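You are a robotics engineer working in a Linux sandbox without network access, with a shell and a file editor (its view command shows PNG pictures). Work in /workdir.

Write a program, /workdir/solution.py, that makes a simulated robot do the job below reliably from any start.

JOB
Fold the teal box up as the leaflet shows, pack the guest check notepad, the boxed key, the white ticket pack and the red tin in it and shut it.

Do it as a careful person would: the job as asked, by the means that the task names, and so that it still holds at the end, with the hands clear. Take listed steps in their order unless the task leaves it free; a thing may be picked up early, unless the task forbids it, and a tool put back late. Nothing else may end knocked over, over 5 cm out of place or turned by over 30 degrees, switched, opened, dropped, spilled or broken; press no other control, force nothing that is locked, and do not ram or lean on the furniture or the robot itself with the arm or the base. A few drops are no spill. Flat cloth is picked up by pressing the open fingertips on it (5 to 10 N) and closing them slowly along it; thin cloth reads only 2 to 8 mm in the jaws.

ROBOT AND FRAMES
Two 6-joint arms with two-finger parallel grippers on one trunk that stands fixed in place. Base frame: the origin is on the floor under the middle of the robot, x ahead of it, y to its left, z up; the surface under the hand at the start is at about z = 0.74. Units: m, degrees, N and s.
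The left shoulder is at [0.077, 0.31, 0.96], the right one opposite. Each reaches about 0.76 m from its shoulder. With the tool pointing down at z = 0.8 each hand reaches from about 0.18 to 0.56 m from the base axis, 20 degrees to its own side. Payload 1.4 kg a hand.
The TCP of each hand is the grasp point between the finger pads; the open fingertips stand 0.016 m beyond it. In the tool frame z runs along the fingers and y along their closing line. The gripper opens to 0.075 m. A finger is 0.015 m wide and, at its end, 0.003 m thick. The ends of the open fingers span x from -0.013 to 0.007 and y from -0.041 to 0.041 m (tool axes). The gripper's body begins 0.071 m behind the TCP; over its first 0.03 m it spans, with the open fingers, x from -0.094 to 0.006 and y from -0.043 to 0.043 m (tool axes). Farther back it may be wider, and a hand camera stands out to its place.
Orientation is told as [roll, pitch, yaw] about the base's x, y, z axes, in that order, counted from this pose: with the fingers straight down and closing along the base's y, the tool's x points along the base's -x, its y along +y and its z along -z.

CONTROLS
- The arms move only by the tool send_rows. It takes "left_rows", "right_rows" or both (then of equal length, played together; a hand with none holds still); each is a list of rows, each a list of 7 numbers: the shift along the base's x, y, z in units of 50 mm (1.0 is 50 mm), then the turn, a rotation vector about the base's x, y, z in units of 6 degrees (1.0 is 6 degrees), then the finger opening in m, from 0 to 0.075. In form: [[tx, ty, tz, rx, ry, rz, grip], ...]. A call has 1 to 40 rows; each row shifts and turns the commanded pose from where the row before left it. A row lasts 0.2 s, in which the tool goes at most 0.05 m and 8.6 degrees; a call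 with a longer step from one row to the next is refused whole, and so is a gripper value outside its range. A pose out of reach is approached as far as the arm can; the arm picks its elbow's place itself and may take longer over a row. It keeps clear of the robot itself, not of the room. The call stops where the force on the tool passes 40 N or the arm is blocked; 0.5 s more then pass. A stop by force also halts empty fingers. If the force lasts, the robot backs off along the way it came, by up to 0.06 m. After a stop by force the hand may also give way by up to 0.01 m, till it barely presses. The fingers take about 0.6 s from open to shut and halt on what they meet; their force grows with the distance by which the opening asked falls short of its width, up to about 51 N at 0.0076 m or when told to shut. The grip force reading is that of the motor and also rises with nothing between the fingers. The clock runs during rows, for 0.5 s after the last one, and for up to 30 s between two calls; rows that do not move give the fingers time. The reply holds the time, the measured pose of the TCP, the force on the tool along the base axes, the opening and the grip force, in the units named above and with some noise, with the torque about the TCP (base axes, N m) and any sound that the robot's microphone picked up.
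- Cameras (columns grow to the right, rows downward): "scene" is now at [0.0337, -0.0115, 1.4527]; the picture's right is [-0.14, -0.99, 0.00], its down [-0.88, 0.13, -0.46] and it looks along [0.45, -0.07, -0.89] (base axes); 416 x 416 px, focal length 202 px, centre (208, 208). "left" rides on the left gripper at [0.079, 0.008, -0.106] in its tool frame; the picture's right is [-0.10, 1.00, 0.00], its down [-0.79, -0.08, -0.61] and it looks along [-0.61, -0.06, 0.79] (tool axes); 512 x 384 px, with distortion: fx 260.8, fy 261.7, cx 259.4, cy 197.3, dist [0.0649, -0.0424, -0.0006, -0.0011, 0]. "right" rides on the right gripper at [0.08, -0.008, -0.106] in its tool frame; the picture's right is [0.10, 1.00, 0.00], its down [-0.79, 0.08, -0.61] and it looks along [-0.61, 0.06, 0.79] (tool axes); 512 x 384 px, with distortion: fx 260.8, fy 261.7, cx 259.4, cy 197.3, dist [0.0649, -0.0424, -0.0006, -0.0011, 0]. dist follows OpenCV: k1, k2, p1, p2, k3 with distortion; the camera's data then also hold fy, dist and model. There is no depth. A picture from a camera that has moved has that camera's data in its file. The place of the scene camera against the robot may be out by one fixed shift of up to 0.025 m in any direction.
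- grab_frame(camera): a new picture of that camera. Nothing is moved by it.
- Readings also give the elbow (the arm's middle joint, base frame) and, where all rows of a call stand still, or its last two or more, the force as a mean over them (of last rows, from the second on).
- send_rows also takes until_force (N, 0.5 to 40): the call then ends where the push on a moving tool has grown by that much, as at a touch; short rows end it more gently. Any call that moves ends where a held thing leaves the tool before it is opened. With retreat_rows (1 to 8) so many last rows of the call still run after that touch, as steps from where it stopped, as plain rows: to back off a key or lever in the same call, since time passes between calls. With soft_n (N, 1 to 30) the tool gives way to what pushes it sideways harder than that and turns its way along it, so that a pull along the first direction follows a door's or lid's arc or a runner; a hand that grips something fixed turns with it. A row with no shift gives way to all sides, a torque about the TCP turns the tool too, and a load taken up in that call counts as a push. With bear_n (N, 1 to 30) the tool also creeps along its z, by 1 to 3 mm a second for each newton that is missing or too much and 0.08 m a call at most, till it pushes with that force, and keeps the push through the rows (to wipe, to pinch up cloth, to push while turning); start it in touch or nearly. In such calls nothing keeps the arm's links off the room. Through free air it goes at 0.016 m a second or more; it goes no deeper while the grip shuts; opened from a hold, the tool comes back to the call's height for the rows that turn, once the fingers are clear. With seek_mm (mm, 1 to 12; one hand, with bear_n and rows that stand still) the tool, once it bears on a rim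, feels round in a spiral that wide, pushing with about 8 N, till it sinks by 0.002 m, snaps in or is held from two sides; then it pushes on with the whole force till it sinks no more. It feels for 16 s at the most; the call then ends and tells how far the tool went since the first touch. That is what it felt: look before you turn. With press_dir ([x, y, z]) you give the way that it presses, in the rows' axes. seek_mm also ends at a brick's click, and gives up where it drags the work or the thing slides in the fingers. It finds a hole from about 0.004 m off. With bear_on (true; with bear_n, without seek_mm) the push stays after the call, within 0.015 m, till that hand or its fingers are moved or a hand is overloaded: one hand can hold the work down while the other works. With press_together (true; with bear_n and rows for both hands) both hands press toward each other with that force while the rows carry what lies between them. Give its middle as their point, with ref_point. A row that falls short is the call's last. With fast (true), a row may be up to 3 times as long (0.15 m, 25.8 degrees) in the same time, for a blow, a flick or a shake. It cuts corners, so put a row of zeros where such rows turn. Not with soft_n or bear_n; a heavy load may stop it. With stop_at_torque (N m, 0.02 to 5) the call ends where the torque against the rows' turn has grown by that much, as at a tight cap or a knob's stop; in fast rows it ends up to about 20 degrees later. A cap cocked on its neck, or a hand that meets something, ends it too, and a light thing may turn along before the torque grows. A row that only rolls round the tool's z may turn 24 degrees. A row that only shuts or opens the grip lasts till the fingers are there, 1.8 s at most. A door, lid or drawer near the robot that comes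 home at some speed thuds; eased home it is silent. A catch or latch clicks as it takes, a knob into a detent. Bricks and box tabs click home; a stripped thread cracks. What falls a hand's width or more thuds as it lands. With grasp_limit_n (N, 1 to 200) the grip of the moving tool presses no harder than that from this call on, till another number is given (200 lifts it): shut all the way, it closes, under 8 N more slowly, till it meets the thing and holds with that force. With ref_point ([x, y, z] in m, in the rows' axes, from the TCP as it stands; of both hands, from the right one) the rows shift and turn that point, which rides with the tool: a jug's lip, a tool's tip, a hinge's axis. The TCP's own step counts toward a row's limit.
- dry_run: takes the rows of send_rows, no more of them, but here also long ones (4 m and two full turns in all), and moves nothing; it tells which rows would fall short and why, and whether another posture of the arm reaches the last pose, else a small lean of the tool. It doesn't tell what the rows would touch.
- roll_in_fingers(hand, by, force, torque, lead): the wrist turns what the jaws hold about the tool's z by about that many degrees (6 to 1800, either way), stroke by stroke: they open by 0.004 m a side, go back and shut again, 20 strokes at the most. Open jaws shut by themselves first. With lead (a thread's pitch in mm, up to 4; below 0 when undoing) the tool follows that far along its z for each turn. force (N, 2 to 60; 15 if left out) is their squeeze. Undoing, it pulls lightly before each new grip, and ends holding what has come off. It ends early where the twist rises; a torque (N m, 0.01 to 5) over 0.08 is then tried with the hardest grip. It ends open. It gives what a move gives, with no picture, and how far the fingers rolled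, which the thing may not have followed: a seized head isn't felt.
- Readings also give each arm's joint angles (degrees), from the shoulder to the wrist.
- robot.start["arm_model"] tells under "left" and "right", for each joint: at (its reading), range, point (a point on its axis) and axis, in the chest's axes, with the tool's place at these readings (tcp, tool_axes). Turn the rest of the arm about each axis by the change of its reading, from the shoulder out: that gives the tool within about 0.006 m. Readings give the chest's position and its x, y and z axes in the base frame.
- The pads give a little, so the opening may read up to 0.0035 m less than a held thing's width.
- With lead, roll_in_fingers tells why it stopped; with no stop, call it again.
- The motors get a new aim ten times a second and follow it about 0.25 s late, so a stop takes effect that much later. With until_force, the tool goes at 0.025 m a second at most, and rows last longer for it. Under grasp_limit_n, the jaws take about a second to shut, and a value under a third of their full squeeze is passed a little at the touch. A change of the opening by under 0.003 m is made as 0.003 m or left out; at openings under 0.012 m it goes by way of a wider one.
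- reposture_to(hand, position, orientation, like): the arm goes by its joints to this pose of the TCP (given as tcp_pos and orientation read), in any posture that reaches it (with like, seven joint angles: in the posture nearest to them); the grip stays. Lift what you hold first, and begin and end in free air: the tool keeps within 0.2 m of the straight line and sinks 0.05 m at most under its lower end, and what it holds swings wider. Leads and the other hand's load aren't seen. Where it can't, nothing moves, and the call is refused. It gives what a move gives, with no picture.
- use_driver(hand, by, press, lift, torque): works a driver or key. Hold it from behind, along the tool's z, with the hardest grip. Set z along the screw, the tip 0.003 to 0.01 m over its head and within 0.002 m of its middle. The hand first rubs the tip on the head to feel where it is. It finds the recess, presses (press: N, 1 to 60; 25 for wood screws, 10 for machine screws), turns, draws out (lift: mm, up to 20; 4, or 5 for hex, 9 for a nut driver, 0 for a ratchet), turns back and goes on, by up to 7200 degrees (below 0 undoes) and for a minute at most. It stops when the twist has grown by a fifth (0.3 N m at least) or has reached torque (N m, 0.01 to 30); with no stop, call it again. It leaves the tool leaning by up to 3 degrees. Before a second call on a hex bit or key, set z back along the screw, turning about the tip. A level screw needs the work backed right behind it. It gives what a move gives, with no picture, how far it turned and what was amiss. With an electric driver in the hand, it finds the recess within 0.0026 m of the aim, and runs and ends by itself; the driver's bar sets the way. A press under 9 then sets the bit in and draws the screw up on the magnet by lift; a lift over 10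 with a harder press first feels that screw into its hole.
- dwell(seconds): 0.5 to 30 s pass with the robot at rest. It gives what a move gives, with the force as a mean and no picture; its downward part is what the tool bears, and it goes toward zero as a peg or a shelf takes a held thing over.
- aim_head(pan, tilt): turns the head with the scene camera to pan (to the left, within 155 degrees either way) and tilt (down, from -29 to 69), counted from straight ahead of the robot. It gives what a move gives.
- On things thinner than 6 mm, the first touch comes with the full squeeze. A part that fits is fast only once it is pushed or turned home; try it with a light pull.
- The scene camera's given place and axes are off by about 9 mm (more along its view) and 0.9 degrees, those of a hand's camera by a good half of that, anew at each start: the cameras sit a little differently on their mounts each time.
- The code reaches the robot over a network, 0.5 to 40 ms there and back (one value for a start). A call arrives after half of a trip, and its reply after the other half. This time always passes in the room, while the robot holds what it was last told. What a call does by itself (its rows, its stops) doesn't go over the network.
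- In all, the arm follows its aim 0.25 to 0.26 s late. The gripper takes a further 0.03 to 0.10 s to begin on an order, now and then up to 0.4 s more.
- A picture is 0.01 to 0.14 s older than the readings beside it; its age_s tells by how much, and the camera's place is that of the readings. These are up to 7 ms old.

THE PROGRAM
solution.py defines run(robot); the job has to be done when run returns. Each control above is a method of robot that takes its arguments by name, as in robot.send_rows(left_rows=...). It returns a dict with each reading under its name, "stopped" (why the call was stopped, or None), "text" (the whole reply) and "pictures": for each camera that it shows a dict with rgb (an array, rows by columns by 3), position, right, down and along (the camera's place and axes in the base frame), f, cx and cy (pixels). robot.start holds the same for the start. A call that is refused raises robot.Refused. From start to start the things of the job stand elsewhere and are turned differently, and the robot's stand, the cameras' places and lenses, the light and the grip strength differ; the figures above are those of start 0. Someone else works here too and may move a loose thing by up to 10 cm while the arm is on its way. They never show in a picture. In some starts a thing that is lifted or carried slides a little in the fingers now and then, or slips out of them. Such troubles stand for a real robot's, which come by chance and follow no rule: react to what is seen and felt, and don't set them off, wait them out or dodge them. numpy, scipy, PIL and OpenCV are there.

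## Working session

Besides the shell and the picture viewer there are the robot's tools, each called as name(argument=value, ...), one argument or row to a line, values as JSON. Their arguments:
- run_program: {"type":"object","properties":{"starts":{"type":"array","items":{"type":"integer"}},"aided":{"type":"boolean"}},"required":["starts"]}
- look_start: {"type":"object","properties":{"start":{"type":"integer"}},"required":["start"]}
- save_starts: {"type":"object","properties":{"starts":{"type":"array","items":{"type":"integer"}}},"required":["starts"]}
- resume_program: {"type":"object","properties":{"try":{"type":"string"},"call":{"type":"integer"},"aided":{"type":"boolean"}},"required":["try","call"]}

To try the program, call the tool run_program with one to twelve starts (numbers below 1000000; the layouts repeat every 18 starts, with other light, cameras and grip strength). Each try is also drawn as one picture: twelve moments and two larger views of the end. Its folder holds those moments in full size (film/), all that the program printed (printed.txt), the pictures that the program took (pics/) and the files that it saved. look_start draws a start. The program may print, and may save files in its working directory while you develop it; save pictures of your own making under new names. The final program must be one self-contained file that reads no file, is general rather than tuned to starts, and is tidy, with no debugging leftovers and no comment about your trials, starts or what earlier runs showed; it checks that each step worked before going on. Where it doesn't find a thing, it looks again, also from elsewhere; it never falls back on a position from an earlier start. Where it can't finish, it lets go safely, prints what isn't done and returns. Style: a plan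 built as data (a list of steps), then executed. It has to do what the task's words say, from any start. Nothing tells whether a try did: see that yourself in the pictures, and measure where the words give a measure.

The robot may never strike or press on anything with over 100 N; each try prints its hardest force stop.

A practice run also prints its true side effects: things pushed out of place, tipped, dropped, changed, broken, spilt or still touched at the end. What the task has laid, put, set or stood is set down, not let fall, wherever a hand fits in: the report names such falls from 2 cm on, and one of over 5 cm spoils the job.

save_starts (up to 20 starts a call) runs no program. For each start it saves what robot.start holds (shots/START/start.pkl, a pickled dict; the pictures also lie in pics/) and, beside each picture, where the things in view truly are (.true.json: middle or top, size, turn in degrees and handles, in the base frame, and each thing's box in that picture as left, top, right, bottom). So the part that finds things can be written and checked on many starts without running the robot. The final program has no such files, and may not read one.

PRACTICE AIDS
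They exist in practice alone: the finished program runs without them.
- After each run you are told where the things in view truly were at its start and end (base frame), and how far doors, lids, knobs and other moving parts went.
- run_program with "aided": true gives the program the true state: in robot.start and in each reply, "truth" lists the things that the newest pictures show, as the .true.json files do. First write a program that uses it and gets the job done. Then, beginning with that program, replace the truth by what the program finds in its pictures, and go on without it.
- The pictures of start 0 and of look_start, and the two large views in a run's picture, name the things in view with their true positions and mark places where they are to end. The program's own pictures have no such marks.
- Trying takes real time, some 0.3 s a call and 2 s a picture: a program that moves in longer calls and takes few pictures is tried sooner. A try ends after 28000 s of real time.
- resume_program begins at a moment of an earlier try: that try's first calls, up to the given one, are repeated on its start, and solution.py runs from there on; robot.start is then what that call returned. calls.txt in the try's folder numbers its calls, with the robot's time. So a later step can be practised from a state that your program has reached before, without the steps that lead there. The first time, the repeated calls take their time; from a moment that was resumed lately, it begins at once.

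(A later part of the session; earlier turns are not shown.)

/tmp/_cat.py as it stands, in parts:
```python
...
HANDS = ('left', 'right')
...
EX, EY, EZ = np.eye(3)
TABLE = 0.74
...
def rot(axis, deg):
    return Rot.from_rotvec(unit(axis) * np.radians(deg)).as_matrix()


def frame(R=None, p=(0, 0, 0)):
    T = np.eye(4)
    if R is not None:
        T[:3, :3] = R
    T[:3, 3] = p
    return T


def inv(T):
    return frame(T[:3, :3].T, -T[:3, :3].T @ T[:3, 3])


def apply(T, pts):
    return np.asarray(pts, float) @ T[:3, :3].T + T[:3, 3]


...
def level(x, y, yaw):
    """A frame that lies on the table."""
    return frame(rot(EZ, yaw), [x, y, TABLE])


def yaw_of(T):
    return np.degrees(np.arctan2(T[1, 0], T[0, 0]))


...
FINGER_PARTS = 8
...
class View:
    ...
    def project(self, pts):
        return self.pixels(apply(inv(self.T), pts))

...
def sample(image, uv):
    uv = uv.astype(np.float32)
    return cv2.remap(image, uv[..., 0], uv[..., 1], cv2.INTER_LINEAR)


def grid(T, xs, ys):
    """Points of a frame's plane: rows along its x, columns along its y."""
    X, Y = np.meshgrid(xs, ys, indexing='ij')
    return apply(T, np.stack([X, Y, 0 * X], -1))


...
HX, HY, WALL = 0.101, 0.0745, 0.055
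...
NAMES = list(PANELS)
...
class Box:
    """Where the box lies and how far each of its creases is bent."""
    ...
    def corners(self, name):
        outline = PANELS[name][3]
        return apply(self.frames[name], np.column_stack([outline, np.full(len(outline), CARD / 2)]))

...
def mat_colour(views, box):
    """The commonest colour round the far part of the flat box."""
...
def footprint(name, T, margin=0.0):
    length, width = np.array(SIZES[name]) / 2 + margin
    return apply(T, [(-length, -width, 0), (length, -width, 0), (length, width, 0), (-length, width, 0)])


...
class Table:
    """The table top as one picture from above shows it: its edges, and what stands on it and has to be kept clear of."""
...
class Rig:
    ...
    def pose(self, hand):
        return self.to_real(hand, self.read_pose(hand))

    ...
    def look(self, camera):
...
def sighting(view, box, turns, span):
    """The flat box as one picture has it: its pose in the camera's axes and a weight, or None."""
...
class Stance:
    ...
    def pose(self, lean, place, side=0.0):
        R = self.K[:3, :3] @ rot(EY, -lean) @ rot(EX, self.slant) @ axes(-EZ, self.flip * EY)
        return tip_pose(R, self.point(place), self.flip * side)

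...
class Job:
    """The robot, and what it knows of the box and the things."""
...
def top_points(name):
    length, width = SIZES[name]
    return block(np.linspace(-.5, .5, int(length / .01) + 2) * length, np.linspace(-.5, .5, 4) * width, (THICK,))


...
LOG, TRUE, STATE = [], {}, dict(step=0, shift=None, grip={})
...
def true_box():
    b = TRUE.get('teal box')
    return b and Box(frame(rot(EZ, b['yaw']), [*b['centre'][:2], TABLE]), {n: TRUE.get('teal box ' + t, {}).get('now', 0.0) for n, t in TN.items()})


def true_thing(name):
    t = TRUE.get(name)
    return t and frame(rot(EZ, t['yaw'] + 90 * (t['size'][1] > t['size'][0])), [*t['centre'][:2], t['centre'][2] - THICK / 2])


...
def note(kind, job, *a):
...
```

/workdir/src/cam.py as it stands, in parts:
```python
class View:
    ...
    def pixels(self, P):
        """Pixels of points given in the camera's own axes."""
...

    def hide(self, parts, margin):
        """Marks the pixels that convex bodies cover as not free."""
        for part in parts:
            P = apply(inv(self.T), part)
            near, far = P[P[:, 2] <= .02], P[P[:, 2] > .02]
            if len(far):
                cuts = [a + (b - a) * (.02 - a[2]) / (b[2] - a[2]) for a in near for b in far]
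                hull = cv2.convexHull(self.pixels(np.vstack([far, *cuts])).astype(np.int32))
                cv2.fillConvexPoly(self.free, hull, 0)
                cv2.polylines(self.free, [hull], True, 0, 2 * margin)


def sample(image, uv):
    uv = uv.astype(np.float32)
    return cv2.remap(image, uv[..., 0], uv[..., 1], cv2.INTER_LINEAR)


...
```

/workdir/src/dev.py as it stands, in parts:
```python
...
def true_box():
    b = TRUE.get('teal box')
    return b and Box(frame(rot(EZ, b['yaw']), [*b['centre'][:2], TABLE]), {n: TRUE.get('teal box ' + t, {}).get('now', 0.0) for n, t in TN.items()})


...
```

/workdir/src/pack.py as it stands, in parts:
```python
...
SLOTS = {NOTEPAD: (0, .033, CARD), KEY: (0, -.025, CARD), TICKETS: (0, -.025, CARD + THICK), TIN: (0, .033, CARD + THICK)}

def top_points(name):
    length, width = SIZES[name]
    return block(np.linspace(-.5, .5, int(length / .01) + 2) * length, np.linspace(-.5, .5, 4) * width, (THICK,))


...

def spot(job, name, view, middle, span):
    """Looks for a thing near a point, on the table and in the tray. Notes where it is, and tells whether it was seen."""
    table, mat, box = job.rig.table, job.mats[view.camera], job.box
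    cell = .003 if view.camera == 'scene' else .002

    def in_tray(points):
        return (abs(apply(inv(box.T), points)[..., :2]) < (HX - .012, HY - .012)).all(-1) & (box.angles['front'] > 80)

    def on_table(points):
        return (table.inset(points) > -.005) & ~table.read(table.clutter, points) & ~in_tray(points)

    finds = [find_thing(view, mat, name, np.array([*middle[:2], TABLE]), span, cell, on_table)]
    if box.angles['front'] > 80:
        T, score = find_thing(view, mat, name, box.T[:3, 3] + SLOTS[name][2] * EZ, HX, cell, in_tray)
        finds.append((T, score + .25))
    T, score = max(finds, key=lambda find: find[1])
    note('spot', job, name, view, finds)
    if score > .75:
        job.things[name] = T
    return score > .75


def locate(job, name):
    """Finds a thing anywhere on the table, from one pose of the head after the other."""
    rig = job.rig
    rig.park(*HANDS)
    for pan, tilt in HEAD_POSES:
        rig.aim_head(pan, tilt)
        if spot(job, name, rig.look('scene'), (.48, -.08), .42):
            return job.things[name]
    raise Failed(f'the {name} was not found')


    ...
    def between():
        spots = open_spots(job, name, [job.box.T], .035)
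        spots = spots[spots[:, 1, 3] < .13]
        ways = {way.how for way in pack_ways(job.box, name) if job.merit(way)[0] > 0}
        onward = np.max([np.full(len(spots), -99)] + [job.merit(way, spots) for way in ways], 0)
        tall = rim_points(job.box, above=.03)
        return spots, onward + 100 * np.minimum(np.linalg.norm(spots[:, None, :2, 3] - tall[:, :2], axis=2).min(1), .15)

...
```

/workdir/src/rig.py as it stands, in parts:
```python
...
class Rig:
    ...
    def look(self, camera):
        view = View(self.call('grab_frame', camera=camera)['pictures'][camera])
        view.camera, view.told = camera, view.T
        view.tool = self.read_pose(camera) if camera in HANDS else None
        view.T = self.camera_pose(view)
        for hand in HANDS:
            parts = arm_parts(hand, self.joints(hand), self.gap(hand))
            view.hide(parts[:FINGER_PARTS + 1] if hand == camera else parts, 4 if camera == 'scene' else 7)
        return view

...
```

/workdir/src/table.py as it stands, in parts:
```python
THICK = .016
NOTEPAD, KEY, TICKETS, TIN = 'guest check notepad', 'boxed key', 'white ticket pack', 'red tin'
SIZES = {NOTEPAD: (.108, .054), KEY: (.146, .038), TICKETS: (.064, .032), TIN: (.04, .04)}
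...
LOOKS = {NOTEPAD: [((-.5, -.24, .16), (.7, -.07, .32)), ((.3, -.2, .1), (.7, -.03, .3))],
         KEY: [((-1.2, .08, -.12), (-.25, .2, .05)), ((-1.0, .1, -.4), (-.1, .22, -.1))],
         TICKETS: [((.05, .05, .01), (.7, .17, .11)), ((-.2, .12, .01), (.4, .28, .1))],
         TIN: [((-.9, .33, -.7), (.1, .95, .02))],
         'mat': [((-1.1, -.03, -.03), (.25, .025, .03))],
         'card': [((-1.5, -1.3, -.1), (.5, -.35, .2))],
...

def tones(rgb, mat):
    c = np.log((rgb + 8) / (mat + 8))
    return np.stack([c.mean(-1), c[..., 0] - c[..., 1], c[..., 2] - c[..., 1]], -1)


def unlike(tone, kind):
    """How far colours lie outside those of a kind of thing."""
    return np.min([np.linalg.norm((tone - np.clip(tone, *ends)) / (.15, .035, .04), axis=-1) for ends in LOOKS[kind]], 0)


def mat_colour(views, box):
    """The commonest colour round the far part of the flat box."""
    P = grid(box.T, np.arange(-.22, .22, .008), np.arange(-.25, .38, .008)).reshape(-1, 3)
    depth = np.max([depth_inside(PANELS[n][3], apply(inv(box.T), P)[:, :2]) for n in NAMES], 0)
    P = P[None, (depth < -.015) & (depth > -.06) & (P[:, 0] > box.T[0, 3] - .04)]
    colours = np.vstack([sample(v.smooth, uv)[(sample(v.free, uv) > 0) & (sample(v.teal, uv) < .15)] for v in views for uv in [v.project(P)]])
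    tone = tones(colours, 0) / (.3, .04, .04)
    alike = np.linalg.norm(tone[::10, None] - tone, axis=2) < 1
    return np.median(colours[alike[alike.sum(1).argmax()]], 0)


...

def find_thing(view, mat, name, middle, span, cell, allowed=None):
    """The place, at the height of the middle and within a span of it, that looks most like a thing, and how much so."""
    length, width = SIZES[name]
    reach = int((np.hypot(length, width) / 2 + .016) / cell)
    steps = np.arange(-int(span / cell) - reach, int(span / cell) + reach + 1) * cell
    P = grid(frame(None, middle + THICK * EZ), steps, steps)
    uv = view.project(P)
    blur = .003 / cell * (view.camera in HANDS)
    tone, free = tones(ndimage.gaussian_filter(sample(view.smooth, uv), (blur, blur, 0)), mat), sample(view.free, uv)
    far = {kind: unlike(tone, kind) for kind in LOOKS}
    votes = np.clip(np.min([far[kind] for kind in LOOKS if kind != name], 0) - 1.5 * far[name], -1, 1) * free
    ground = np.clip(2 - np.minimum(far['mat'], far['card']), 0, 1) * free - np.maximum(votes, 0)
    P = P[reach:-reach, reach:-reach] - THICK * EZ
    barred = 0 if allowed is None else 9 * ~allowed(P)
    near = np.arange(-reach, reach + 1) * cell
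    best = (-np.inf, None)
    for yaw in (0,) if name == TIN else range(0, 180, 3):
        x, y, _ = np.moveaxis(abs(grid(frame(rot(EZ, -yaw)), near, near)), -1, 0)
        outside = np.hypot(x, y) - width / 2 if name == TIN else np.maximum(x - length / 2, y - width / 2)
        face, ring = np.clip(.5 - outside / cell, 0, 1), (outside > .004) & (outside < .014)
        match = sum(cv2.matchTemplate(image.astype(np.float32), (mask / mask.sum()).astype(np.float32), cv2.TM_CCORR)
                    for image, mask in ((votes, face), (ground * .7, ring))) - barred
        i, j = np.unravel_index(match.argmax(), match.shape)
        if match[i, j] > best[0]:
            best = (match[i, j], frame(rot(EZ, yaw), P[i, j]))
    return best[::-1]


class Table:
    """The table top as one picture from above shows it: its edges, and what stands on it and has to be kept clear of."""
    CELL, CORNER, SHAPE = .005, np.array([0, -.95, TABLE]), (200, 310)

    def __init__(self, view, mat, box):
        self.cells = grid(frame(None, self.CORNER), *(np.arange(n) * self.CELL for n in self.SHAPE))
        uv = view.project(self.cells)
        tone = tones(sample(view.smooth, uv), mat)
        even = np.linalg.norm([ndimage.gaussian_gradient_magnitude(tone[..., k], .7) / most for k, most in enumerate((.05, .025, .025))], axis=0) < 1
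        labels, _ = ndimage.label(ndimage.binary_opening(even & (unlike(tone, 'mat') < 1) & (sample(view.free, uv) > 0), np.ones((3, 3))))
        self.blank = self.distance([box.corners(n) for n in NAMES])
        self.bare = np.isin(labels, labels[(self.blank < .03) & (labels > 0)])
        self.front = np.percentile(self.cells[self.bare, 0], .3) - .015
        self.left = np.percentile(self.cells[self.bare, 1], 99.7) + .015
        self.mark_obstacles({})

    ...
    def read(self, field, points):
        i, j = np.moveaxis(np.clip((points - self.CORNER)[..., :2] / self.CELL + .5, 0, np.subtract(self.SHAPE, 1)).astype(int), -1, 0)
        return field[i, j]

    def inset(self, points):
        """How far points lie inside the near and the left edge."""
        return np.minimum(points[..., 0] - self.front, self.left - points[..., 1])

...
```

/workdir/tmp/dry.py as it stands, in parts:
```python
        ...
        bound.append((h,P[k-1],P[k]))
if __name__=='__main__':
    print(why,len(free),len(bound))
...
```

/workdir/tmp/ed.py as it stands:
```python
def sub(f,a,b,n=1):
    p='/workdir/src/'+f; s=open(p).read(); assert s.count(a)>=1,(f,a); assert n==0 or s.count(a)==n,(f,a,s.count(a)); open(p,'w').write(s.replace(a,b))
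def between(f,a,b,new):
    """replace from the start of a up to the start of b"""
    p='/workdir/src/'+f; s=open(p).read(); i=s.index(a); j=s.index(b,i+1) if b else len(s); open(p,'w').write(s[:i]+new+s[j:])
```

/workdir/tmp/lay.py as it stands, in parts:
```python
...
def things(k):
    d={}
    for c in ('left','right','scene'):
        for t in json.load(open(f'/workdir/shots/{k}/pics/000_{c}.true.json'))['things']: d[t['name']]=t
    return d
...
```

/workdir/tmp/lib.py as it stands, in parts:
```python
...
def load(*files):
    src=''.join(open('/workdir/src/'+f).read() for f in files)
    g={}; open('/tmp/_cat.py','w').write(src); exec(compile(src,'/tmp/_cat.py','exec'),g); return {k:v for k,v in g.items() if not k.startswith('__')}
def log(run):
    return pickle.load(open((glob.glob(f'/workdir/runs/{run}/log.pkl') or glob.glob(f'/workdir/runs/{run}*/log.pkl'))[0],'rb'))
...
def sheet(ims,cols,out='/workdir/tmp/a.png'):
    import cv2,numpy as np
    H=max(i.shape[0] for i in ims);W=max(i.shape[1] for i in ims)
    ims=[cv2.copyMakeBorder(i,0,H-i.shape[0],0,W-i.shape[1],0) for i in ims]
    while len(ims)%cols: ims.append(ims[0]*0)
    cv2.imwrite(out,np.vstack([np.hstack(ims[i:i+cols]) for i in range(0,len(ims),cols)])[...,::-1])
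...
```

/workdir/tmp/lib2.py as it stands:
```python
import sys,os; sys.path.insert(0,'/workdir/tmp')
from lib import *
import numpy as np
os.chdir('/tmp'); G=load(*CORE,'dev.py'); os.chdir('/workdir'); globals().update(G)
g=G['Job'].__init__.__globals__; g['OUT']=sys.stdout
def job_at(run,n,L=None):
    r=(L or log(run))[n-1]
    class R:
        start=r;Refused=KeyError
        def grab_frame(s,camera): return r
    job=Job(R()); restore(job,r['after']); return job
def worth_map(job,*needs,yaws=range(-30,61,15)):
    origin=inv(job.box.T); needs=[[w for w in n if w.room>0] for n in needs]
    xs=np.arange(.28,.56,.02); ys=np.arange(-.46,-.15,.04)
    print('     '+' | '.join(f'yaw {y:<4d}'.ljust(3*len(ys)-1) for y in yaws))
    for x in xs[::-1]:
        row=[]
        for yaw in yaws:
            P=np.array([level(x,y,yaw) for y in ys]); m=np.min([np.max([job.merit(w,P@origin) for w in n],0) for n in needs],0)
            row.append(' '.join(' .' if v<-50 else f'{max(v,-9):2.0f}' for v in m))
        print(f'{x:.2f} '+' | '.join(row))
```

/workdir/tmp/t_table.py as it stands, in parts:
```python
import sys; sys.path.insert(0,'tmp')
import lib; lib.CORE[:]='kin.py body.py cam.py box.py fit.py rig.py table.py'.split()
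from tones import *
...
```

View /workdir/tmp/a.png

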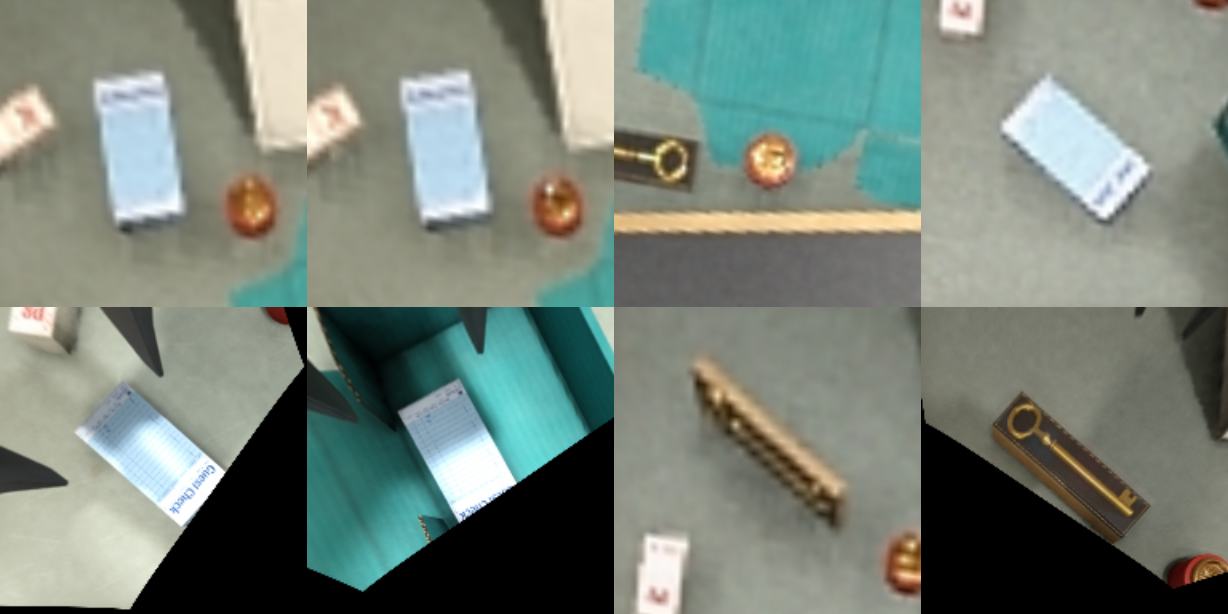

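```bash
cd /workdir && cat > /tmp/e2.py <<'EOF'
import sys; sys.path.insert(0,'/workdir/tmp')
from ed import *
sub('table.py',"""

def tones(rgb""","""
# Colours that a thing takes on in a glare, though they are not its alone.
GLARES = {NOTEPAD: [((0, -.12, .04), (.7, .08, .2))], TICKETS: [((.05, -.02, 0), (.7, .1, .16))],
          KEY: [((-1.3, .03, -.5), (0, .32, .06))], TIN: [((-.4, .17, -.7), (.5, .4, -.14))]}


def tones(rgb""")
between('table.py',"def unlike(","def mat_colour",'''def unlike(tone, looks):
    """How far colours lie outside those of a kind of thing."""
    return np.min([np.linalg.norm((tone - np.clip(tone, *ends)) / (.15, .035, .04), axis=-1) for ends in looks], 0)


''')
sub('table.py',"unlike(tone, 'mat')","unlike(tone, LOOKS['mat'])")
between('table.py',"def find_thing(","class Table",'''def match_thing(view, mat, name, middle, span, cell, yaws, doubt):
    """The place, at the height of the middle and within a span of it, that looks most like a thing, and how much so.
    The thing's top has to show its colours, and the table or the card has to show round its outline."""
    length, width = SIZES[name]
    sight = view.T[:3, 3] - middle
    foot = sight * (1, 1, 0) * THICK / sight[2]
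    reach = int((np.hypot(length, width) / 2 + np.linalg.norm(foot) + .014) / cell)
    steps = np.arange(-int(span / cell) - reach, int(span / cell) + reach + 1) * cell
    P = grid(frame(None, middle + THICK * EZ), steps, steps)
    uv = view.project(P)
    blur = .002 / cell * (view.camera in HANDS)
    tone, free = tones(ndimage.gaussian_filter(sample(view.smooth, uv), (blur, blur, 0)), mat), sample(view.free, uv)
    far = {kind: unlike(tone, looks) for kind, looks in LOOKS.items()}
    ground = np.clip(2 - np.minimum(far['mat'], far['card']), 0, 1)
    votes = np.min([far[kind] for kind in LOOKS if kind != name], 0) - 1.5 * far[name]
    votes = np.clip(np.maximum(votes, .6 - unlike(tone, GLARES[name]) - ground), -1, 1) * free
    ground = ground * free - np.maximum(votes, 0)
    P = P[reach:-reach, reach:-reach] - THICK * EZ
    near = np.arange(-reach, reach + 1) * cell
    best, doubts = (-np.inf, None), doubt(P)
    for yaw in (0,) if name == TIN else yaws:
        x, y, _ = np.moveaxis([abs(grid(inv(frame(rot(EZ, yaw), share * foot)), near, near)) for share in (0, .5, 1)], -1, 0)
        outside = np.hypot(x, y) - width / 2 if name == TIN else np.maximum(x - length / 2, y - width / 2)
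        face, ring = np.clip(.5 - outside[0] / cell, 0, 1), np.clip(.5 + (.006 - abs(outside.min(0) - .007)) / cell, 0, 1)
        match = sum(cv2.matchTemplate(image.astype(np.float32), (mask / mask.sum()).astype(np.float32), cv2.TM_CCORR)
                    for image, mask in ((votes, face), (ground * .7, ring))) - doubts
        i, j = np.unravel_index(match.argmax(), match.shape)
        if match[i, j] > best[0]:
            best = (match[i, j], frame(rot(EZ, yaw), P[i, j]))
    return best[::-1]


def find_thing(view, mat, name, middle, span, doubt):
    T, _ = match_thing(view, mat, name, middle, span, .003, range(0, 180, 6), doubt)
    return match_thing(view, mat, name, T[:3, 3], .018, .0015, yaw_of(T) + np.arange(-8, 9, 2), doubt)


''')
between('pack.py',"def spot(","def locate",'''def spot(job, name, view, middle, span):
    """Looks for a thing near a point, on the table and in the tray. Notes where it is, and tells whether it was seen."""
    table, mat, box = job.rig.table, job.mats[view.camera], job.box

    def in_tray(points):
        return (abs(apply(inv(box.T), points)[..., :2]) < (HX - .012, HY - .012)).all(-1) & (box.angles['front'] > 80)

    def off_table(points):
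        return 9 * ((table.inset(points) < -.005) | in_tray(points)) + .4 * table.read(table.clutter, points) + 9 * (points[..., 0] > .78)

    finds = [find_thing(view, mat, name, np.array([*middle[:2], TABLE]), span, off_table)]
    if box.angles['front'] > 80:
        finds.append(find_thing(view, mat, name, box.T[:3, 3] + SLOTS[name][2] * EZ, HX, lambda points: 9 * ~in_tray(points) - .25))
    T, score = max(finds, key=lambda find: find[1])
    note('spot', job, name, view, finds)
    if score > SURE:
        job.things[name] = T
    return score > SURE


''')
sub('pack.py',"\n\ndef top_points","SURE = .7\n\n\ndef top_points")
EOF
python3 /tmp/e2.py && cd tmp && cat > f2.py <<'EOF'
from lib2 import *
import glob,time
g['note']=lambda *a:None
for run in ['059_start0','060_start1','060_start3','060_start5','060_start8','060_start9','060_start12']:
    L=log(run); seen=set()
    for n,r in enumerate(L,1):
        if r['control']!='grab_frame' or 'after' not in r or not r['after']['mats'] or r['after']['table'] is None: continue
        st=r['stack']; cam=r['args']['camera']
        if not ('approach' in st or 'set_down' in st or ('find_blank' in st and n>30 and 's' not in seen) or ('locate' in st and n>300 and n%3==0)): continue
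        job=job_at(run,n,L); v=job.rig.look(cam); sh=r['after']['shift']
        if sh is None: sh=job.box.T@inv(true_box().T)
        out=[]
        for name in SLOTS:
            t=r['true'].get(name)
            if not t: continue
            Tt=sh@true_thing(name)
            if cam!='scene' and np.linalg.norm((Tt-job.rig.pose(cam))[:2,3])>.045: continue
            got=[]
            g['note']=lambda k,j,nm,vw,finds: got.append(max(finds,key=lambda f:f[1]))
            spot(job,name,v,*(((.48,-.08),.42) if cam=='scene' else (Tt[:3,3],.12)))
            T,s=got[0]; e=inv(Tt)@T
            out.append(f"{name[-6:]} {s:.2f} [{e[0,3]*1e3:.0f},{e[1,3]*1e3:.0f},{0 if name==TIN else (yaw_of(e)+90)%180-90:.0f}]")
        seen.add('s'); print(run[4:],n,cam,' | '.join(out))
EOF
time python3 f2.py
```

```text
start0 484 left otepad 1.44 [-6,1,1]
start0 494 left otepad 1.47 [-7,-1,-1]
start0 497 right otepad 1.56 [-3,-5,-1]
start0 507 right otepad 1.74 [-2,-1,0]
start0 512 right ed key 1.48 [-17,1,0]
start0 522 right ed key 1.16 [8,1,1]
start0 527 left t pack 1.51 [-2,-6,0]
start0 535 left t pack 1.60 [0,-3,0]
start0 545 left t pack 1.57 [1,-2,-2]
start0 548 right t pack 1.46 [-3,-5,-2]
start0 558 right ed key 0.78 [-3,1,-1] | t pack 1.22 [-0,0,-1]
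start0 563 left ed tin 1.44 [-1,-2,0]
start0 573 left ed tin 1.57 [-0,-2,0]
start0 576 right ed tin 1.61 [-4,-5,0]
start0 586 right otepad 0.93 [-3,-0,0] | ed tin 1.32 [-1,-3,0]
start1 36 scene otepad 1.49 [-2,4,0] | ed key 1.26 [-2,-1,1] | t pack 1.41 [-2,-5,2] | ed tin 1.42 [-0,-1,0]
start1 143 left otepad 1.48 [0,0,0]
start1 153 left otepad 1.44 [-2,-1,-1]
start1 158 left ed key 1.11 [-3,-0,0]
start1 167 left ed key 1.09 [-3,-0,-2]
start1 176 left ed key 1.11 [-3,-0,0]
start1 185 left ed key 1.11 [-3,-0,0]
start1 196 right ed tin 1.57 [-5,6,0]
start1 206 right ed tin 1.30 [-3,2,0]
start3 36 scene otepad 1.09 [7,-0,-2] | ed key 1.62 [3,-1,1] | t pack 1.45 [-6,-6,1] | ed tin 1.43 [-1,-1,0]
start3 206 left ed tin 1.57 [2,4,0]
start3 216 left ed tin 1.59 [2,-0,0]
start5 36 scene otepad 1.49 [7,1,-2] | ed key 1.41 [-1,2,-1] | t pack 1.68 [-6,8,1] | ed tin 1.45 [-0,1,0]
start8 36 scene otepad 1.43 [-1,-2,-1] | ed key 1.67 [-1,6,0] | t pack 1.64 [-0,3,0] | ed tin 1.38 [-5,2,0]
start8 484 right otepad 1.14 [-2,-2,-1]
start8 494 right otepad 1.12 [-2,-1,1]
start8 500 left ed key 1.25 [3,10,0]
start8 508 left ed key 1.25 [2,12,0]
start8 516 scene otepad 1.80 [-0,-1,1] | ed key 1.32 [5,-5,0] | t pack 1.64 [-0,5,0] | ed tin 1.38 [-5,2,0]
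start8 519 scene otepad 1.80 [-2,-0,1] | ed key 1.34 [5,-5,0] | t pack 1.64 [-0,5,0] | ed tin 1.38 [-5,2,0]
start8 522 scene otepad 1.80 [-1,-1,1] | ed key 1.33 [5,-5,-2] | t pack 1.64 [-0,3,-4] | ed tin 1.38 [-5,2,0]
start9 36 scene otepad 1.49 [-1,3,-1] | ed key 1.66 [-1,4,1] | t pack 1.30 [178,-162,-10] | ed tin 1.36 [3,-3,0]
start12 36 scene otepad 1.52 [-0,4,1] | ed key 1.53 [3,-6,1] | t pack 1.55 [5,-2,2] | ed tin 1.12 [4,-3,0]
real	0m13.759s
user	0m13.152s
sys	0m0.537s
```

save_starts(
  starts=[19,20,21,22,23,24,25,26,27,28,29,30,31,32,33,34,35,48,51,43],
)

```text
shots/19: start.pkl, pics/000_scene.true.json, pics/000_right.true.json, pics/000_left.true.json
shots/20: start.pkl, pics/000_scene.true.json, pics/000_right.true.json, pics/000_left.true.json
shots/21: start.pkl, pics/000_scene.true.json, pics/000_right.true.json, pics/000_left.true.json
shots/22: start.pkl, pics/000_scene.true.json, pics/000_right.true.json, pics/000_left.true.json
shots/23: start.pkl, pics/000_scene.true.json, pics/000_right.true.json, pics/000_left.true.json
shots/24: start.pkl, pics/000_scene.true.json, pics/000_right.true.json, pics/000_left.true.json
shots/25: start.pkl, pics/000_scene.true.json, pics/000_right.true.json, pics/000_left.true.json
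shots/26: start.pkl, pics/000_scene.true.json, pics/000_right.true.json, pics/000_left.true.json
shots/27: start.pkl, pics/000_scene.true.json, pics/000_right.true.json, pics/000_left.true.json
shots/28: start.pkl, pics/000_scene.true.json, pics/000_right.true.json, pics/000_left.true.json
shots/29: start.pkl, pics/000_scene.true.json, pics/000_right.true.json, pics/000_left.true.json
shots/30: start.pkl, pics/000_scene.true.json, pics/000_right.true.json, pics/000_left.true.json
shots/31: start.pkl, pics/000_scene.true.json, pics/000_right.true.json, pics/000_left.true.json
shots/32: start.pkl, pics/000_scene.true.json, pics/000_right.true.json, pics/000_left.true.json
shots/33: start.pkl, pics/000_scene.true.json, pics/000_right.true.json, pics/000_left.true.json
shots/34: start.pkl, pics/000_scene.true.json, pics/000_right.true.json, pics/000_left.true.json
shots/35: start.pkl, pics/000_scene.true.json, pics/000_right.true.json, pics/000_left.true.json
shots/48: start.pkl, pics/000_scene.true.json, pics/000_right.true.json, pics/000_left.true.json
shots/51: start.pkl, pics/000_scene.true.json, pics/000_right.true.json, pics/000_left.true.json
shots/43: start.pkl, pics/000_scene.true.json, pics/000_right.true.json, pics/000_left.true.json
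```

```bash
cd /workdir/tmp && cat > f3.py <<'EOF'
from lib2 import *
import json,glob,pickle,cv2
got=[]
g['note']=lambda k,j,nm,vw,finds: got.append(max(finds,key=lambda f:f[1]))
def shot_job(s):
    st=pickle.load(open(f'/workdir/shots/{s}/start.pkl','rb'))
    class R:
        start=st;Refused=KeyError
        def grab_frame(s,camera): return st
    job=Job(R()); v=job.rig.look('scene')
    th={t['name']:t for t in json.load(open(f'/workdir/shots/{s}/pics/000_scene.true.json'))['things']}
    seen=sighting(v,Box(level(.42,-.15,0)),range(0,360,4),.35)
    if seen is None: return None
    b=th['teal box']; Tt=level(*b['centre'][:2],b['yaw'])
    v.T=Tt@inv(seen[1]); job.box=Box(Tt); job.mats={'scene':mat_colour([v],job.box)}
    job.rig.table=Table(v,job.mats['scene'],job.box)
    TRUE.clear(); TRUE.update(th)
    return job,v
if __name__=='__main__':
  ims=[]
  for s in sorted(int(os.path.basename(p)) for p in glob.glob('/workdir/shots/*')):
    r=shot_job(s)
    if r is None: print(s,'no box'); continue
    job,v=r; out=[]
    for name in SLOTS:
        Tt=true_thing(name)
        if Tt is None: out.append('hidden'); continue
        spot(job,name,v,(.48,-.08),.42); T,sc=got[-1]; e=inv(Tt)@T
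        free=sample(v.free,v.project(apply(Tt,top_points(name)))[None]).mean()
        if sc<1.05 or np.hypot(*e[:2,3])>.012:
            out.append(f"{name[-6:]} {sc:.2f} [{e[0,3]*1e3:.0f},{e[1,3]*1e3:.0f}] free {free:.1f}")
            if np.hypot(*e[:2,3])>.03 and sc>.55 or free>.9:
                st=np.arange(-.1,.1,.001); ims.append(sample(v.rgb,v.project(grid(frame(None,T[:3,3]+THICK*EZ),-st,-st)))); cv2.putText(ims[-1],f'{s} {name[-6:]} {sc:.2f}',(3,14),0,.5,(255,0,255),2)
    if out: print(s,' | '.join(out))
  sheet(ims,6)
EOF
time python3 f3.py
```

```text
1 otepad 0.91 [-1,2] free 0.7 | t pack 1.14 [-164,-43] free 0.2
2 otepad 0.68 [-12,14] free 0.4
4 t pack 1.10 [87,-86] free 0.1
5 otepad 0.36 [-33,3] free 0.1 | t pack 0.72 [31,-8] free 0.2
9 otepad 0.41 [328,-152] free 0.0 | ed key 0.53 [-24,6] free 0.3 | t pack 1.05 [115,-15] free 1.0
10 t pack 1.49 [-13,-7] free 1.0
11 t pack 0.94 [-164,16] free 0.1 | ed tin 0.25 [19,-91] free 0.0
14 ed tin 1.00 [1,4] free 1.0
16 t pack 1.02 [172,142] free 0.5 | ed tin 0.98 [1,-1] free 1.0
17 otepad 0.46 [-5,15] free 0.7 | t pack 0.92 [102,-162] free 0.0
19 otepad 0.92 [20,4] free 0.8 | t pack 0.91 [-126,-73] free 0.3
21 t pack 0.88 [-187,90] free 0.0
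22 otepad 0.91 [-6,10] free 0.5 | ed key 1.19 [-23,7] free 0.8 | t pack 0.82 [213,-134] free 0.0
23 otepad 0.38 [-218,-326] free 0.0 | ed key 0.40 [-54,386] free 0.6 | t pack 1.02 [175,122] free 0.0 | ed tin 0.43 [258,-119] free 0.1
26 otepad 0.98 [-1,-4] free 1.0 | t pack 0.97 [-1,6] free 1.0
27 otepad 0.39 [440,-176] free 0.0 | ed key 0.51 [-15,7] free 0.3
28 t pack 0.66 [-77,165] free 1.0
29 t pack 0.87 [92,206] free 1.0
30 otepad 0.41 [105,-262] free 0.0 | ed key 0.56 [178,-29] free 0.8 | t pack 0.87 [-252,260] free 0.1
32 otepad 0.94 [-13,1] free 0.8 | ed key 0.69 [-428,111] free 0.1 | ed tin 0.36 [-259,139] free 0.0
33 otepad 0.63 [-108,-510] free 0.0 | ed key 0.62 [-223,-20] free 0.4 | t pack 0.54 [305,517] free 0.0 | ed tin 0.49 [-286,333] free 0.0
34 otepad 0.74 [-1,-3] free 0.8 | ed key 1.00 [-1,-1] free 1.0 | t pack 0.85 [174,136] free 0.3
48 otepad 0.40 [24,-257] free 0.0 | ed key 0.40 [393,181] free 0.9 | t pack 1.04 [-245,215] free 0.1 | ed tin 0.48 [-52,231] free 1.0
real	0m49.321s
user	0m47.548s
sys	0m1.087s
```

View /workdir/tmp/a.png

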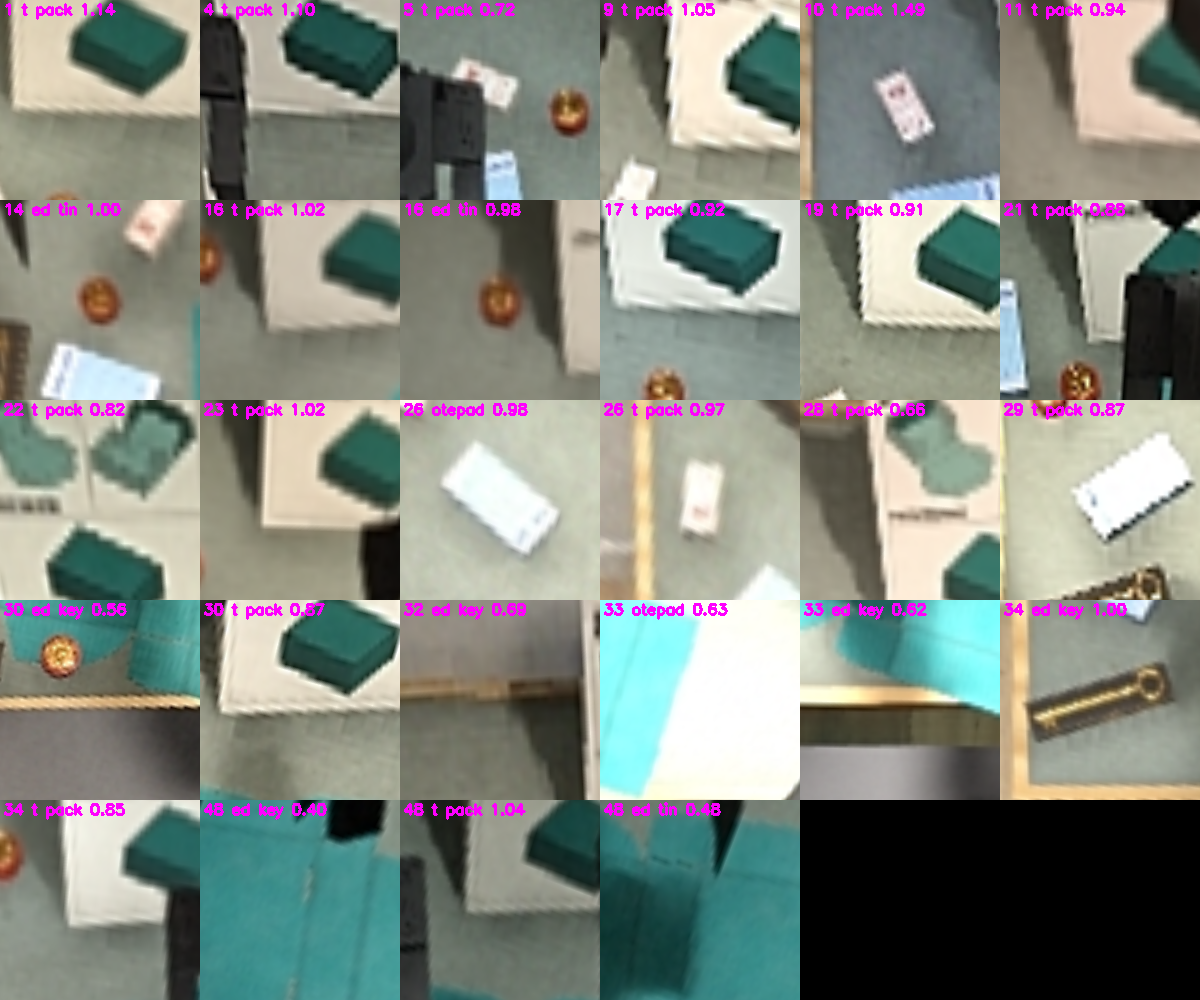

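```bash
cd /workdir/tmp && cat > f4.py <<'EOF'
from lib import *
import cv2,numpy as np,pickle,glob,os
ims=[]
for s in (33,29,28):
    st=pickle.load(open(f'/workdir/shots/{s}/start.pkl','rb'))
    ims+=[np.ascontiguousarray(st['pictures'][c]['rgb']) for c in ('scene','left','right')]
sheet([cv2.resize(i,None,fx=.85,fy=.85,interpolation=cv2.INTER_AREA) for i in ims],3)
for s in sorted(int(os.path.basename(p)) for p in glob.glob('/workdir/shots/*')):
    st=pickle.load(open(f'/workdir/shots/{s}/start.pkl','rb'))
    print(s,[int(np.percentile(st['pictures'][c]['rgb'][...,1][slice(100,250),slice(60,330)],80)) for c in ('scene','left','right')],end='; ')
EOF
python3 f4.py
```

```text
0 [182, 181, 152]; 1 [182, 166, 181]; 2 [168, 121, 140]; 3 [194, 162, 184]; 4 [169, 189, 174]; 5 [166, 156, 159]; 6 [178, 202, 195]; 7 [161, 174, 201]; 8 [183, 178, 225]; 9 [203, 182, 186]; 10 [157, 178, 160]; 11 [191, 238, 216]; 12 [184, 184, 203]; 13 [168, 180, 201]; 14 [182, 150, 169]; 15 [168, 178, 160]; 16 [173, 180, 174]; 17 [207, 189, 195]; 19 [198, 154, 203]; 20 [157, 149, 173]; 21 [178, 161, 201]; 22 [185, 145, 170]; 23 [187, 167, 159]; 24 [179, 191, 148]; 25 [170, 158, 170]; 26 [216, 200, 213]; 27 [211, 179, 201]; 28 [198, 192, 222]; 29 [224, 185, 204]; 30 [202, 194, 212]; 31 [164, 207, 174]; 32 [173, 193, 204]; 33 [254, 209, 253]; 34 [198, 185, 196]; 35 [170, 162, 220]; 43 [189, 162, 190]; 48 [137, 207, 171]; 51 [209, 183, 153]; 
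```

View /workdir/tmp/a.png

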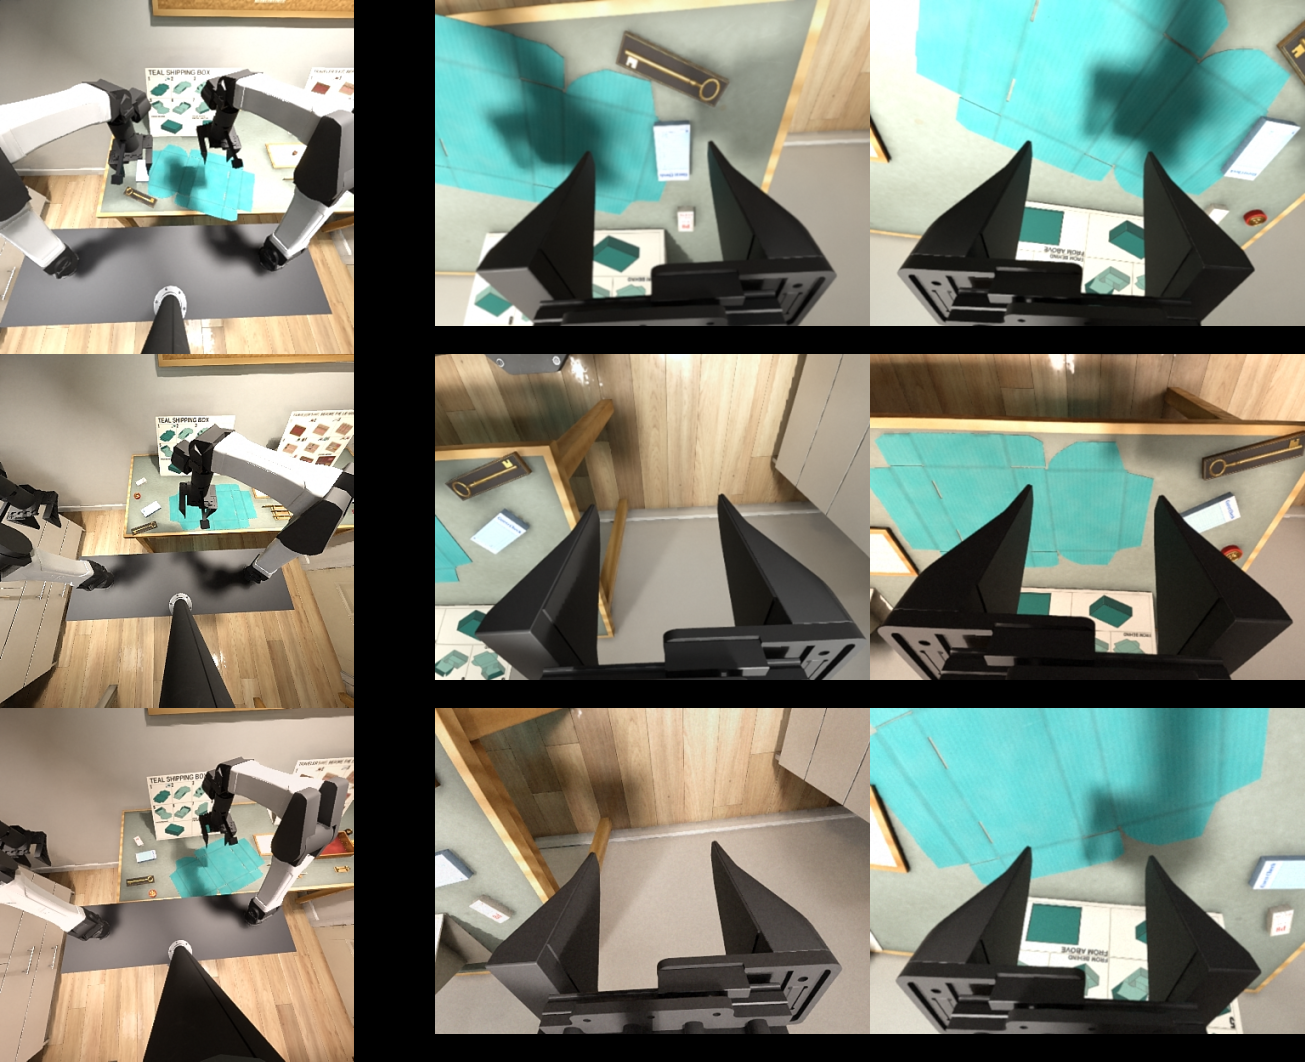

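```bash
cd /workdir && cat > /tmp/e3.py <<'EOF'
import sys; sys.path.insert(0,'/workdir/tmp')
from ed import *
sub('table.py',"def match_thing(view, mat, name, middle","def match_thing(view, mat, box, name, middle")
sub('table.py',"""    ground = np.clip(2 - np.minimum(far['mat'], far['card']), 0, 1)
""","""    on_box = sample(view.covered([box.corners(n) for n in NAMES], 8), uv)
    ground = np.clip(2 - np.minimum(far['mat'], far['card'] + 2 * (on_box == 0)), 0, 1)
""")
sub('table.py',"ground = ground * free - np.maximum(votes, 0)","ground = ground * free - 2.5 * np.maximum(votes, 0)")
sub('table.py',"abs(outside.min(0) - .007)","abs(outside.min(0) - .008)")
sub('table.py',"np.linalg.norm(foot) + .014","np.linalg.norm(foot) + .016")
sub('table.py',"""def find_thing(view, mat, name, middle, span, doubt):
    T, _ = match_thing(view, mat, name, middle, span, .003, range(0, 180, 6), doubt)
    return match_thing(view, mat, name, T""","""def find_thing(view, mat, box, name, middle, span, doubt):
    T, _ = match_thing(view, mat, box, name, middle, span, .003, range(0, 180, 6), doubt)
    return match_thing(view, mat, box, name, T""")
sub('pack.py',"find_thing(view, mat, name","find_thing(view, mat, box, name",2)
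between('cam.py',"    def hide(","\n\ndef sample",'''    def covered(self, parts, margin):
        """The pixels that convex bodies cover."""
        mask = np.zeros_like(self.free)
        for part in parts:
            P = apply(inv(self.T), part)
            near, far = P[P[:, 2] <= .02], P[P[:, 2] > .02]
            if len(far):
                cuts = [a + (b - a) * (.02 - a[2]) / (b[2] - a[2]) for a in near for b in far]
                hull = cv2.convexHull(self.pixels(np.vstack([far, *cuts])).astype(np.int32))
                cv2.fillConvexPoly(mask, hull, 1)
                cv2.polylines(mask, [hull], True, 1, 2 * margin)
        return mask
''')
sub('rig.py',"view.hide(parts[:FINGER_PARTS + 1] if hand == camera else parts, 4 if camera == 'scene' else 7)","view.free &= 1 - view.covered(parts[:FINGER_PARTS + 1] if hand == camera else parts, 4 if camera == 'scene' else 7)")
EOF
python3 /tmp/e3.py && cd tmp && python3 - <<'EOF'
import re
s=open('f3.py').read()
s=s.replace("if sc<1.05 or np.hypot(*e[:2,3])>.012:","if (sc<.95 and free>.9) or (np.hypot(*e[:2,3])>.012 and sc>.5):")
open('f3.py','w').write(s)
EOF
python3 f3.py; python3 f2.py | cut -c1-150
```

```text
1 t pack 0.85 [-164,-43] free 0.2
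2 otepad 0.68 [-12,16] free 0.4
4 t pack 0.90 [87,-86] free 0.1
5 t pack 0.73 [31,-8] free 0.2
9 ed key 0.53 [-24,6] free 0.3 | t pack 0.88 [114,-16] free 1.0
10 t pack 1.39 [-13,-7] free 1.0
11 t pack 0.70 [-168,18] free 0.1
16 t pack 0.74 [172,142] free 0.5
17 t pack 0.65 [102,-163] free 0.0
19 otepad 0.89 [20,4] free 0.8 | t pack 0.69 [-126,-73] free 0.3
21 t pack 0.60 [-186,94] free 0.0
22 ed key 1.18 [-23,7] free 0.8 | t pack 0.54 [90,-99] free 0.0
23 t pack 0.75 [174,120] free 0.0
27 ed key 0.51 [-15,7] free 0.3
28 t pack 0.62 [-77,165] free 1.0
29 t pack 0.80 [-1,6] free 1.0
30 t pack 0.68 [-258,240] free 0.1
32 otepad 0.88 [-13,1] free 0.8 | ed key 0.55 [-428,111] free 0.1
33 otepad 0.61 [-108,-510] free 0.0 | ed key 0.55 [-43,3] free 0.4 | t pack 0.50 [308,528] free 0.0
48 ed key 0.41 [393,183] free 0.9 | t pack 0.67 [-245,215] free 0.1 | ed tin 0.48 [-52,231] free 1.0
start0 484 left otepad 1.44 [-5,0,-1]
start0 494 left otepad 1.46 [-7,-1,-1]
start0 497 right otepad 1.58 [-3,-5,-1]
start0 507 right otepad 1.74 [-2,-1,0]
start0 512 right ed key 1.47 [-20,2,0]
start0 522 right ed key 1.16 [6,1,-1]
start0 527 left t pack 1.51 [-2,-6,0]
start0 535 left t pack 1.61 [0,-3,0]
start0 545 left t pack 1.58 [1,-2,-2]
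start0 548 right t pack 1.48 [-3,-5,-2]
start0 558 right ed key 0.76 [-3,1,-1] | t pack 1.22 [-0,0,1]
start0 563 left ed tin 1.37 [-1,-2,0]
start0 573 left ed tin 1.61 [-0,-2,0]
start0 576 right ed tin 1.65 [-4,-5,0]
start0 586 right otepad 0.93 [-3,-0,0] | ed tin 1.34 [-1,-3,0]
start1 36 scene otepad 1.50 [-2,4,0] | ed key 1.18 [-2,-1,1] | t pack 1.41 [-2,-5,2] | ed tin 1.47 [-1,0,0]
start1 143 left otepad 1.48 [0,0,0]
start1 153 left otepad 1.42 [-2,-3,-1]
start1 158 left ed key 1.02 [-4,-0,0]
start1 167 left ed key 1.02 [-4,-0,-2]
start1 176 left ed key 1.02 [-4,-0,0]
start1 185 left ed key 1.02 [-4,-0,-2]
start1 196 right ed tin 1.61 [-5,6,0]
start1 206 right ed tin 1.34 [-4,2,0]
start3 36 scene otepad 1.13 [6,-0,-0] | ed key 1.62 [3,-1,1] | t pack 1.45 [-6,-6,1] | ed tin 1.47 [-1,-1,0]
start3 206 left ed tin 1.60 [2,4,0]
start3 216 left ed tin 1.62 [2,-0,0]
start5 36 scene otepad 1.52 [5,1,-0] | ed key 1.31 [1,2,-1] | t pack 1.68 [-6,8,1] | ed tin 1.49 [-0,1,0]
start8 36 scene otepad 1.43 [0,-3,-1] | ed key 1.67 [-1,6,0] | t pack 1.63 [1,4,-2] | ed tin 1.43 [-5,2,0]
start8 484 right otepad 1.14 [-2,-2,-1]
start8 494 right otepad 1.13 [0,-1,1]
start8 500 left ed key 1.24 [3,10,0]
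start8 508 left ed key 1.25 [2,12,0]
start8 516 scene otepad 1.82 [-0,-1,1] | ed key 1.30 [8,-5,0] | t pack 1.65 [1,5,0] | ed tin 1.43 [-5,2,0]
start8 519 scene otepad 1.82 [-2,-0,1] | ed key 1.32 [8,-5,0] | t pack 1.64 [-0,5,0] | ed tin 1.43 [-5,2,0]
start8 522 scene otepad 1.82 [-1,-1,1] | ed key 1.30 [10,-5,-2] | t pack 1.64 [1,4,-2] | ed tin 1.43 [-5,2,0]
start9 36 scene otepad 1.49 [-1,3,-1] | ed key 1.66 [-1,4,1] | t pack 1.23 [178,-162,-10] | ed tin 1.41 [2,-2,0]
start12 36 scene otepad 1.55 [-0,4,1] | ed key 1.51 [2,-5,3] | t pack 1.56 [5,-2,2] | ed tin 1.13 [4,-3,0]
```

```bash
cd /workdir/tmp && cat > f5.py <<'EOF'
from lib2 import *
import cv2
def table_pic(job,v,label=''):
    t=job.rig.table; im=sample(v.rgb,v.project(t.cells)).copy()
    im=cv2.resize(im,None,fx=2,fy=2)
    for mask,col in ((t.bare,(0,255,0)),(t.low<0,(255,255,0)),(t.tall<0,(255,0,0)),(t.clutter,(0,0,255))):
        cs,_=cv2.findContours(cv2.resize(mask.astype(np.uint8),None,fx=2,fy=2,interpolation=0),cv2.RETR_LIST,1); cv2.drawContours(im,cs,-1,col,1)
    for n,T in job.things.items(): cv2.polylines(im,[((footprint(n,T)-t.CORNER)[:,1::-1]/t.CELL*2).astype(np.int32)],True,(255,0,255),1)
    im[int(t.front/t.CELL*2)]=(255,128,0); im[:,min(int((t.left+.95)/t.CELL*2),im.shape[1]-1)]=(255,128,0)
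    im=np.ascontiguousarray(im[::-1,::-1][30:350,40:540]); cv2.putText(im,label,(3,14),0,.5,(255,0,255),2)
    return im
if __name__=='__main__':
    g['note']=lambda *a:None
    from f3 import shot_job
    ims=[]
    for run in ('060_start9','060_start3','060_start8'):
        L=log(run); job=job_at(run,36,L); v=job.rig.look('scene')
        job.rig.table=Table(v,job.mats['scene'],job.box); job.things={}
        for name in SLOTS: spot(job,name,v,(.48,-.08),.42)
        ims.append(table_pic(job,v,run)); print([ (n,np.round(L[35]['true'][n]['centre'],3)) for n in SLOTS])
    for s in (33,29,4):
        job,v=shot_job(s); ims.append(table_pic(job,v,str(s)))
    sheet(ims,3)
EOF
python3 f5.py
```

```text
[('guest check notepad', array([0.552, 0.13 , 0.748])), ('boxed key', array([0.4  , 0.094, 0.748])), ('white ticket pack', array([0.681, 0.037, 0.748])), ('red tin', array([0.519, 0.012, 0.748]))]
[('guest check notepad', array([0.553, 0.141, 0.748])), ('boxed key', array([0.367, 0.183, 0.748])), ('white ticket pack', array([0.571, 0.24 , 0.748])), ('red tin', array([0.51 , 0.055, 0.748]))]
[('guest check notepad', array([0.379, 0.043, 0.748])), ('boxed key', array([0.616, 0.057, 0.748])), ('white ticket pack', array([0.5  , 0.131, 0.748])), ('red tin', array([ 0.517, -0.064,  0.748]))]
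```

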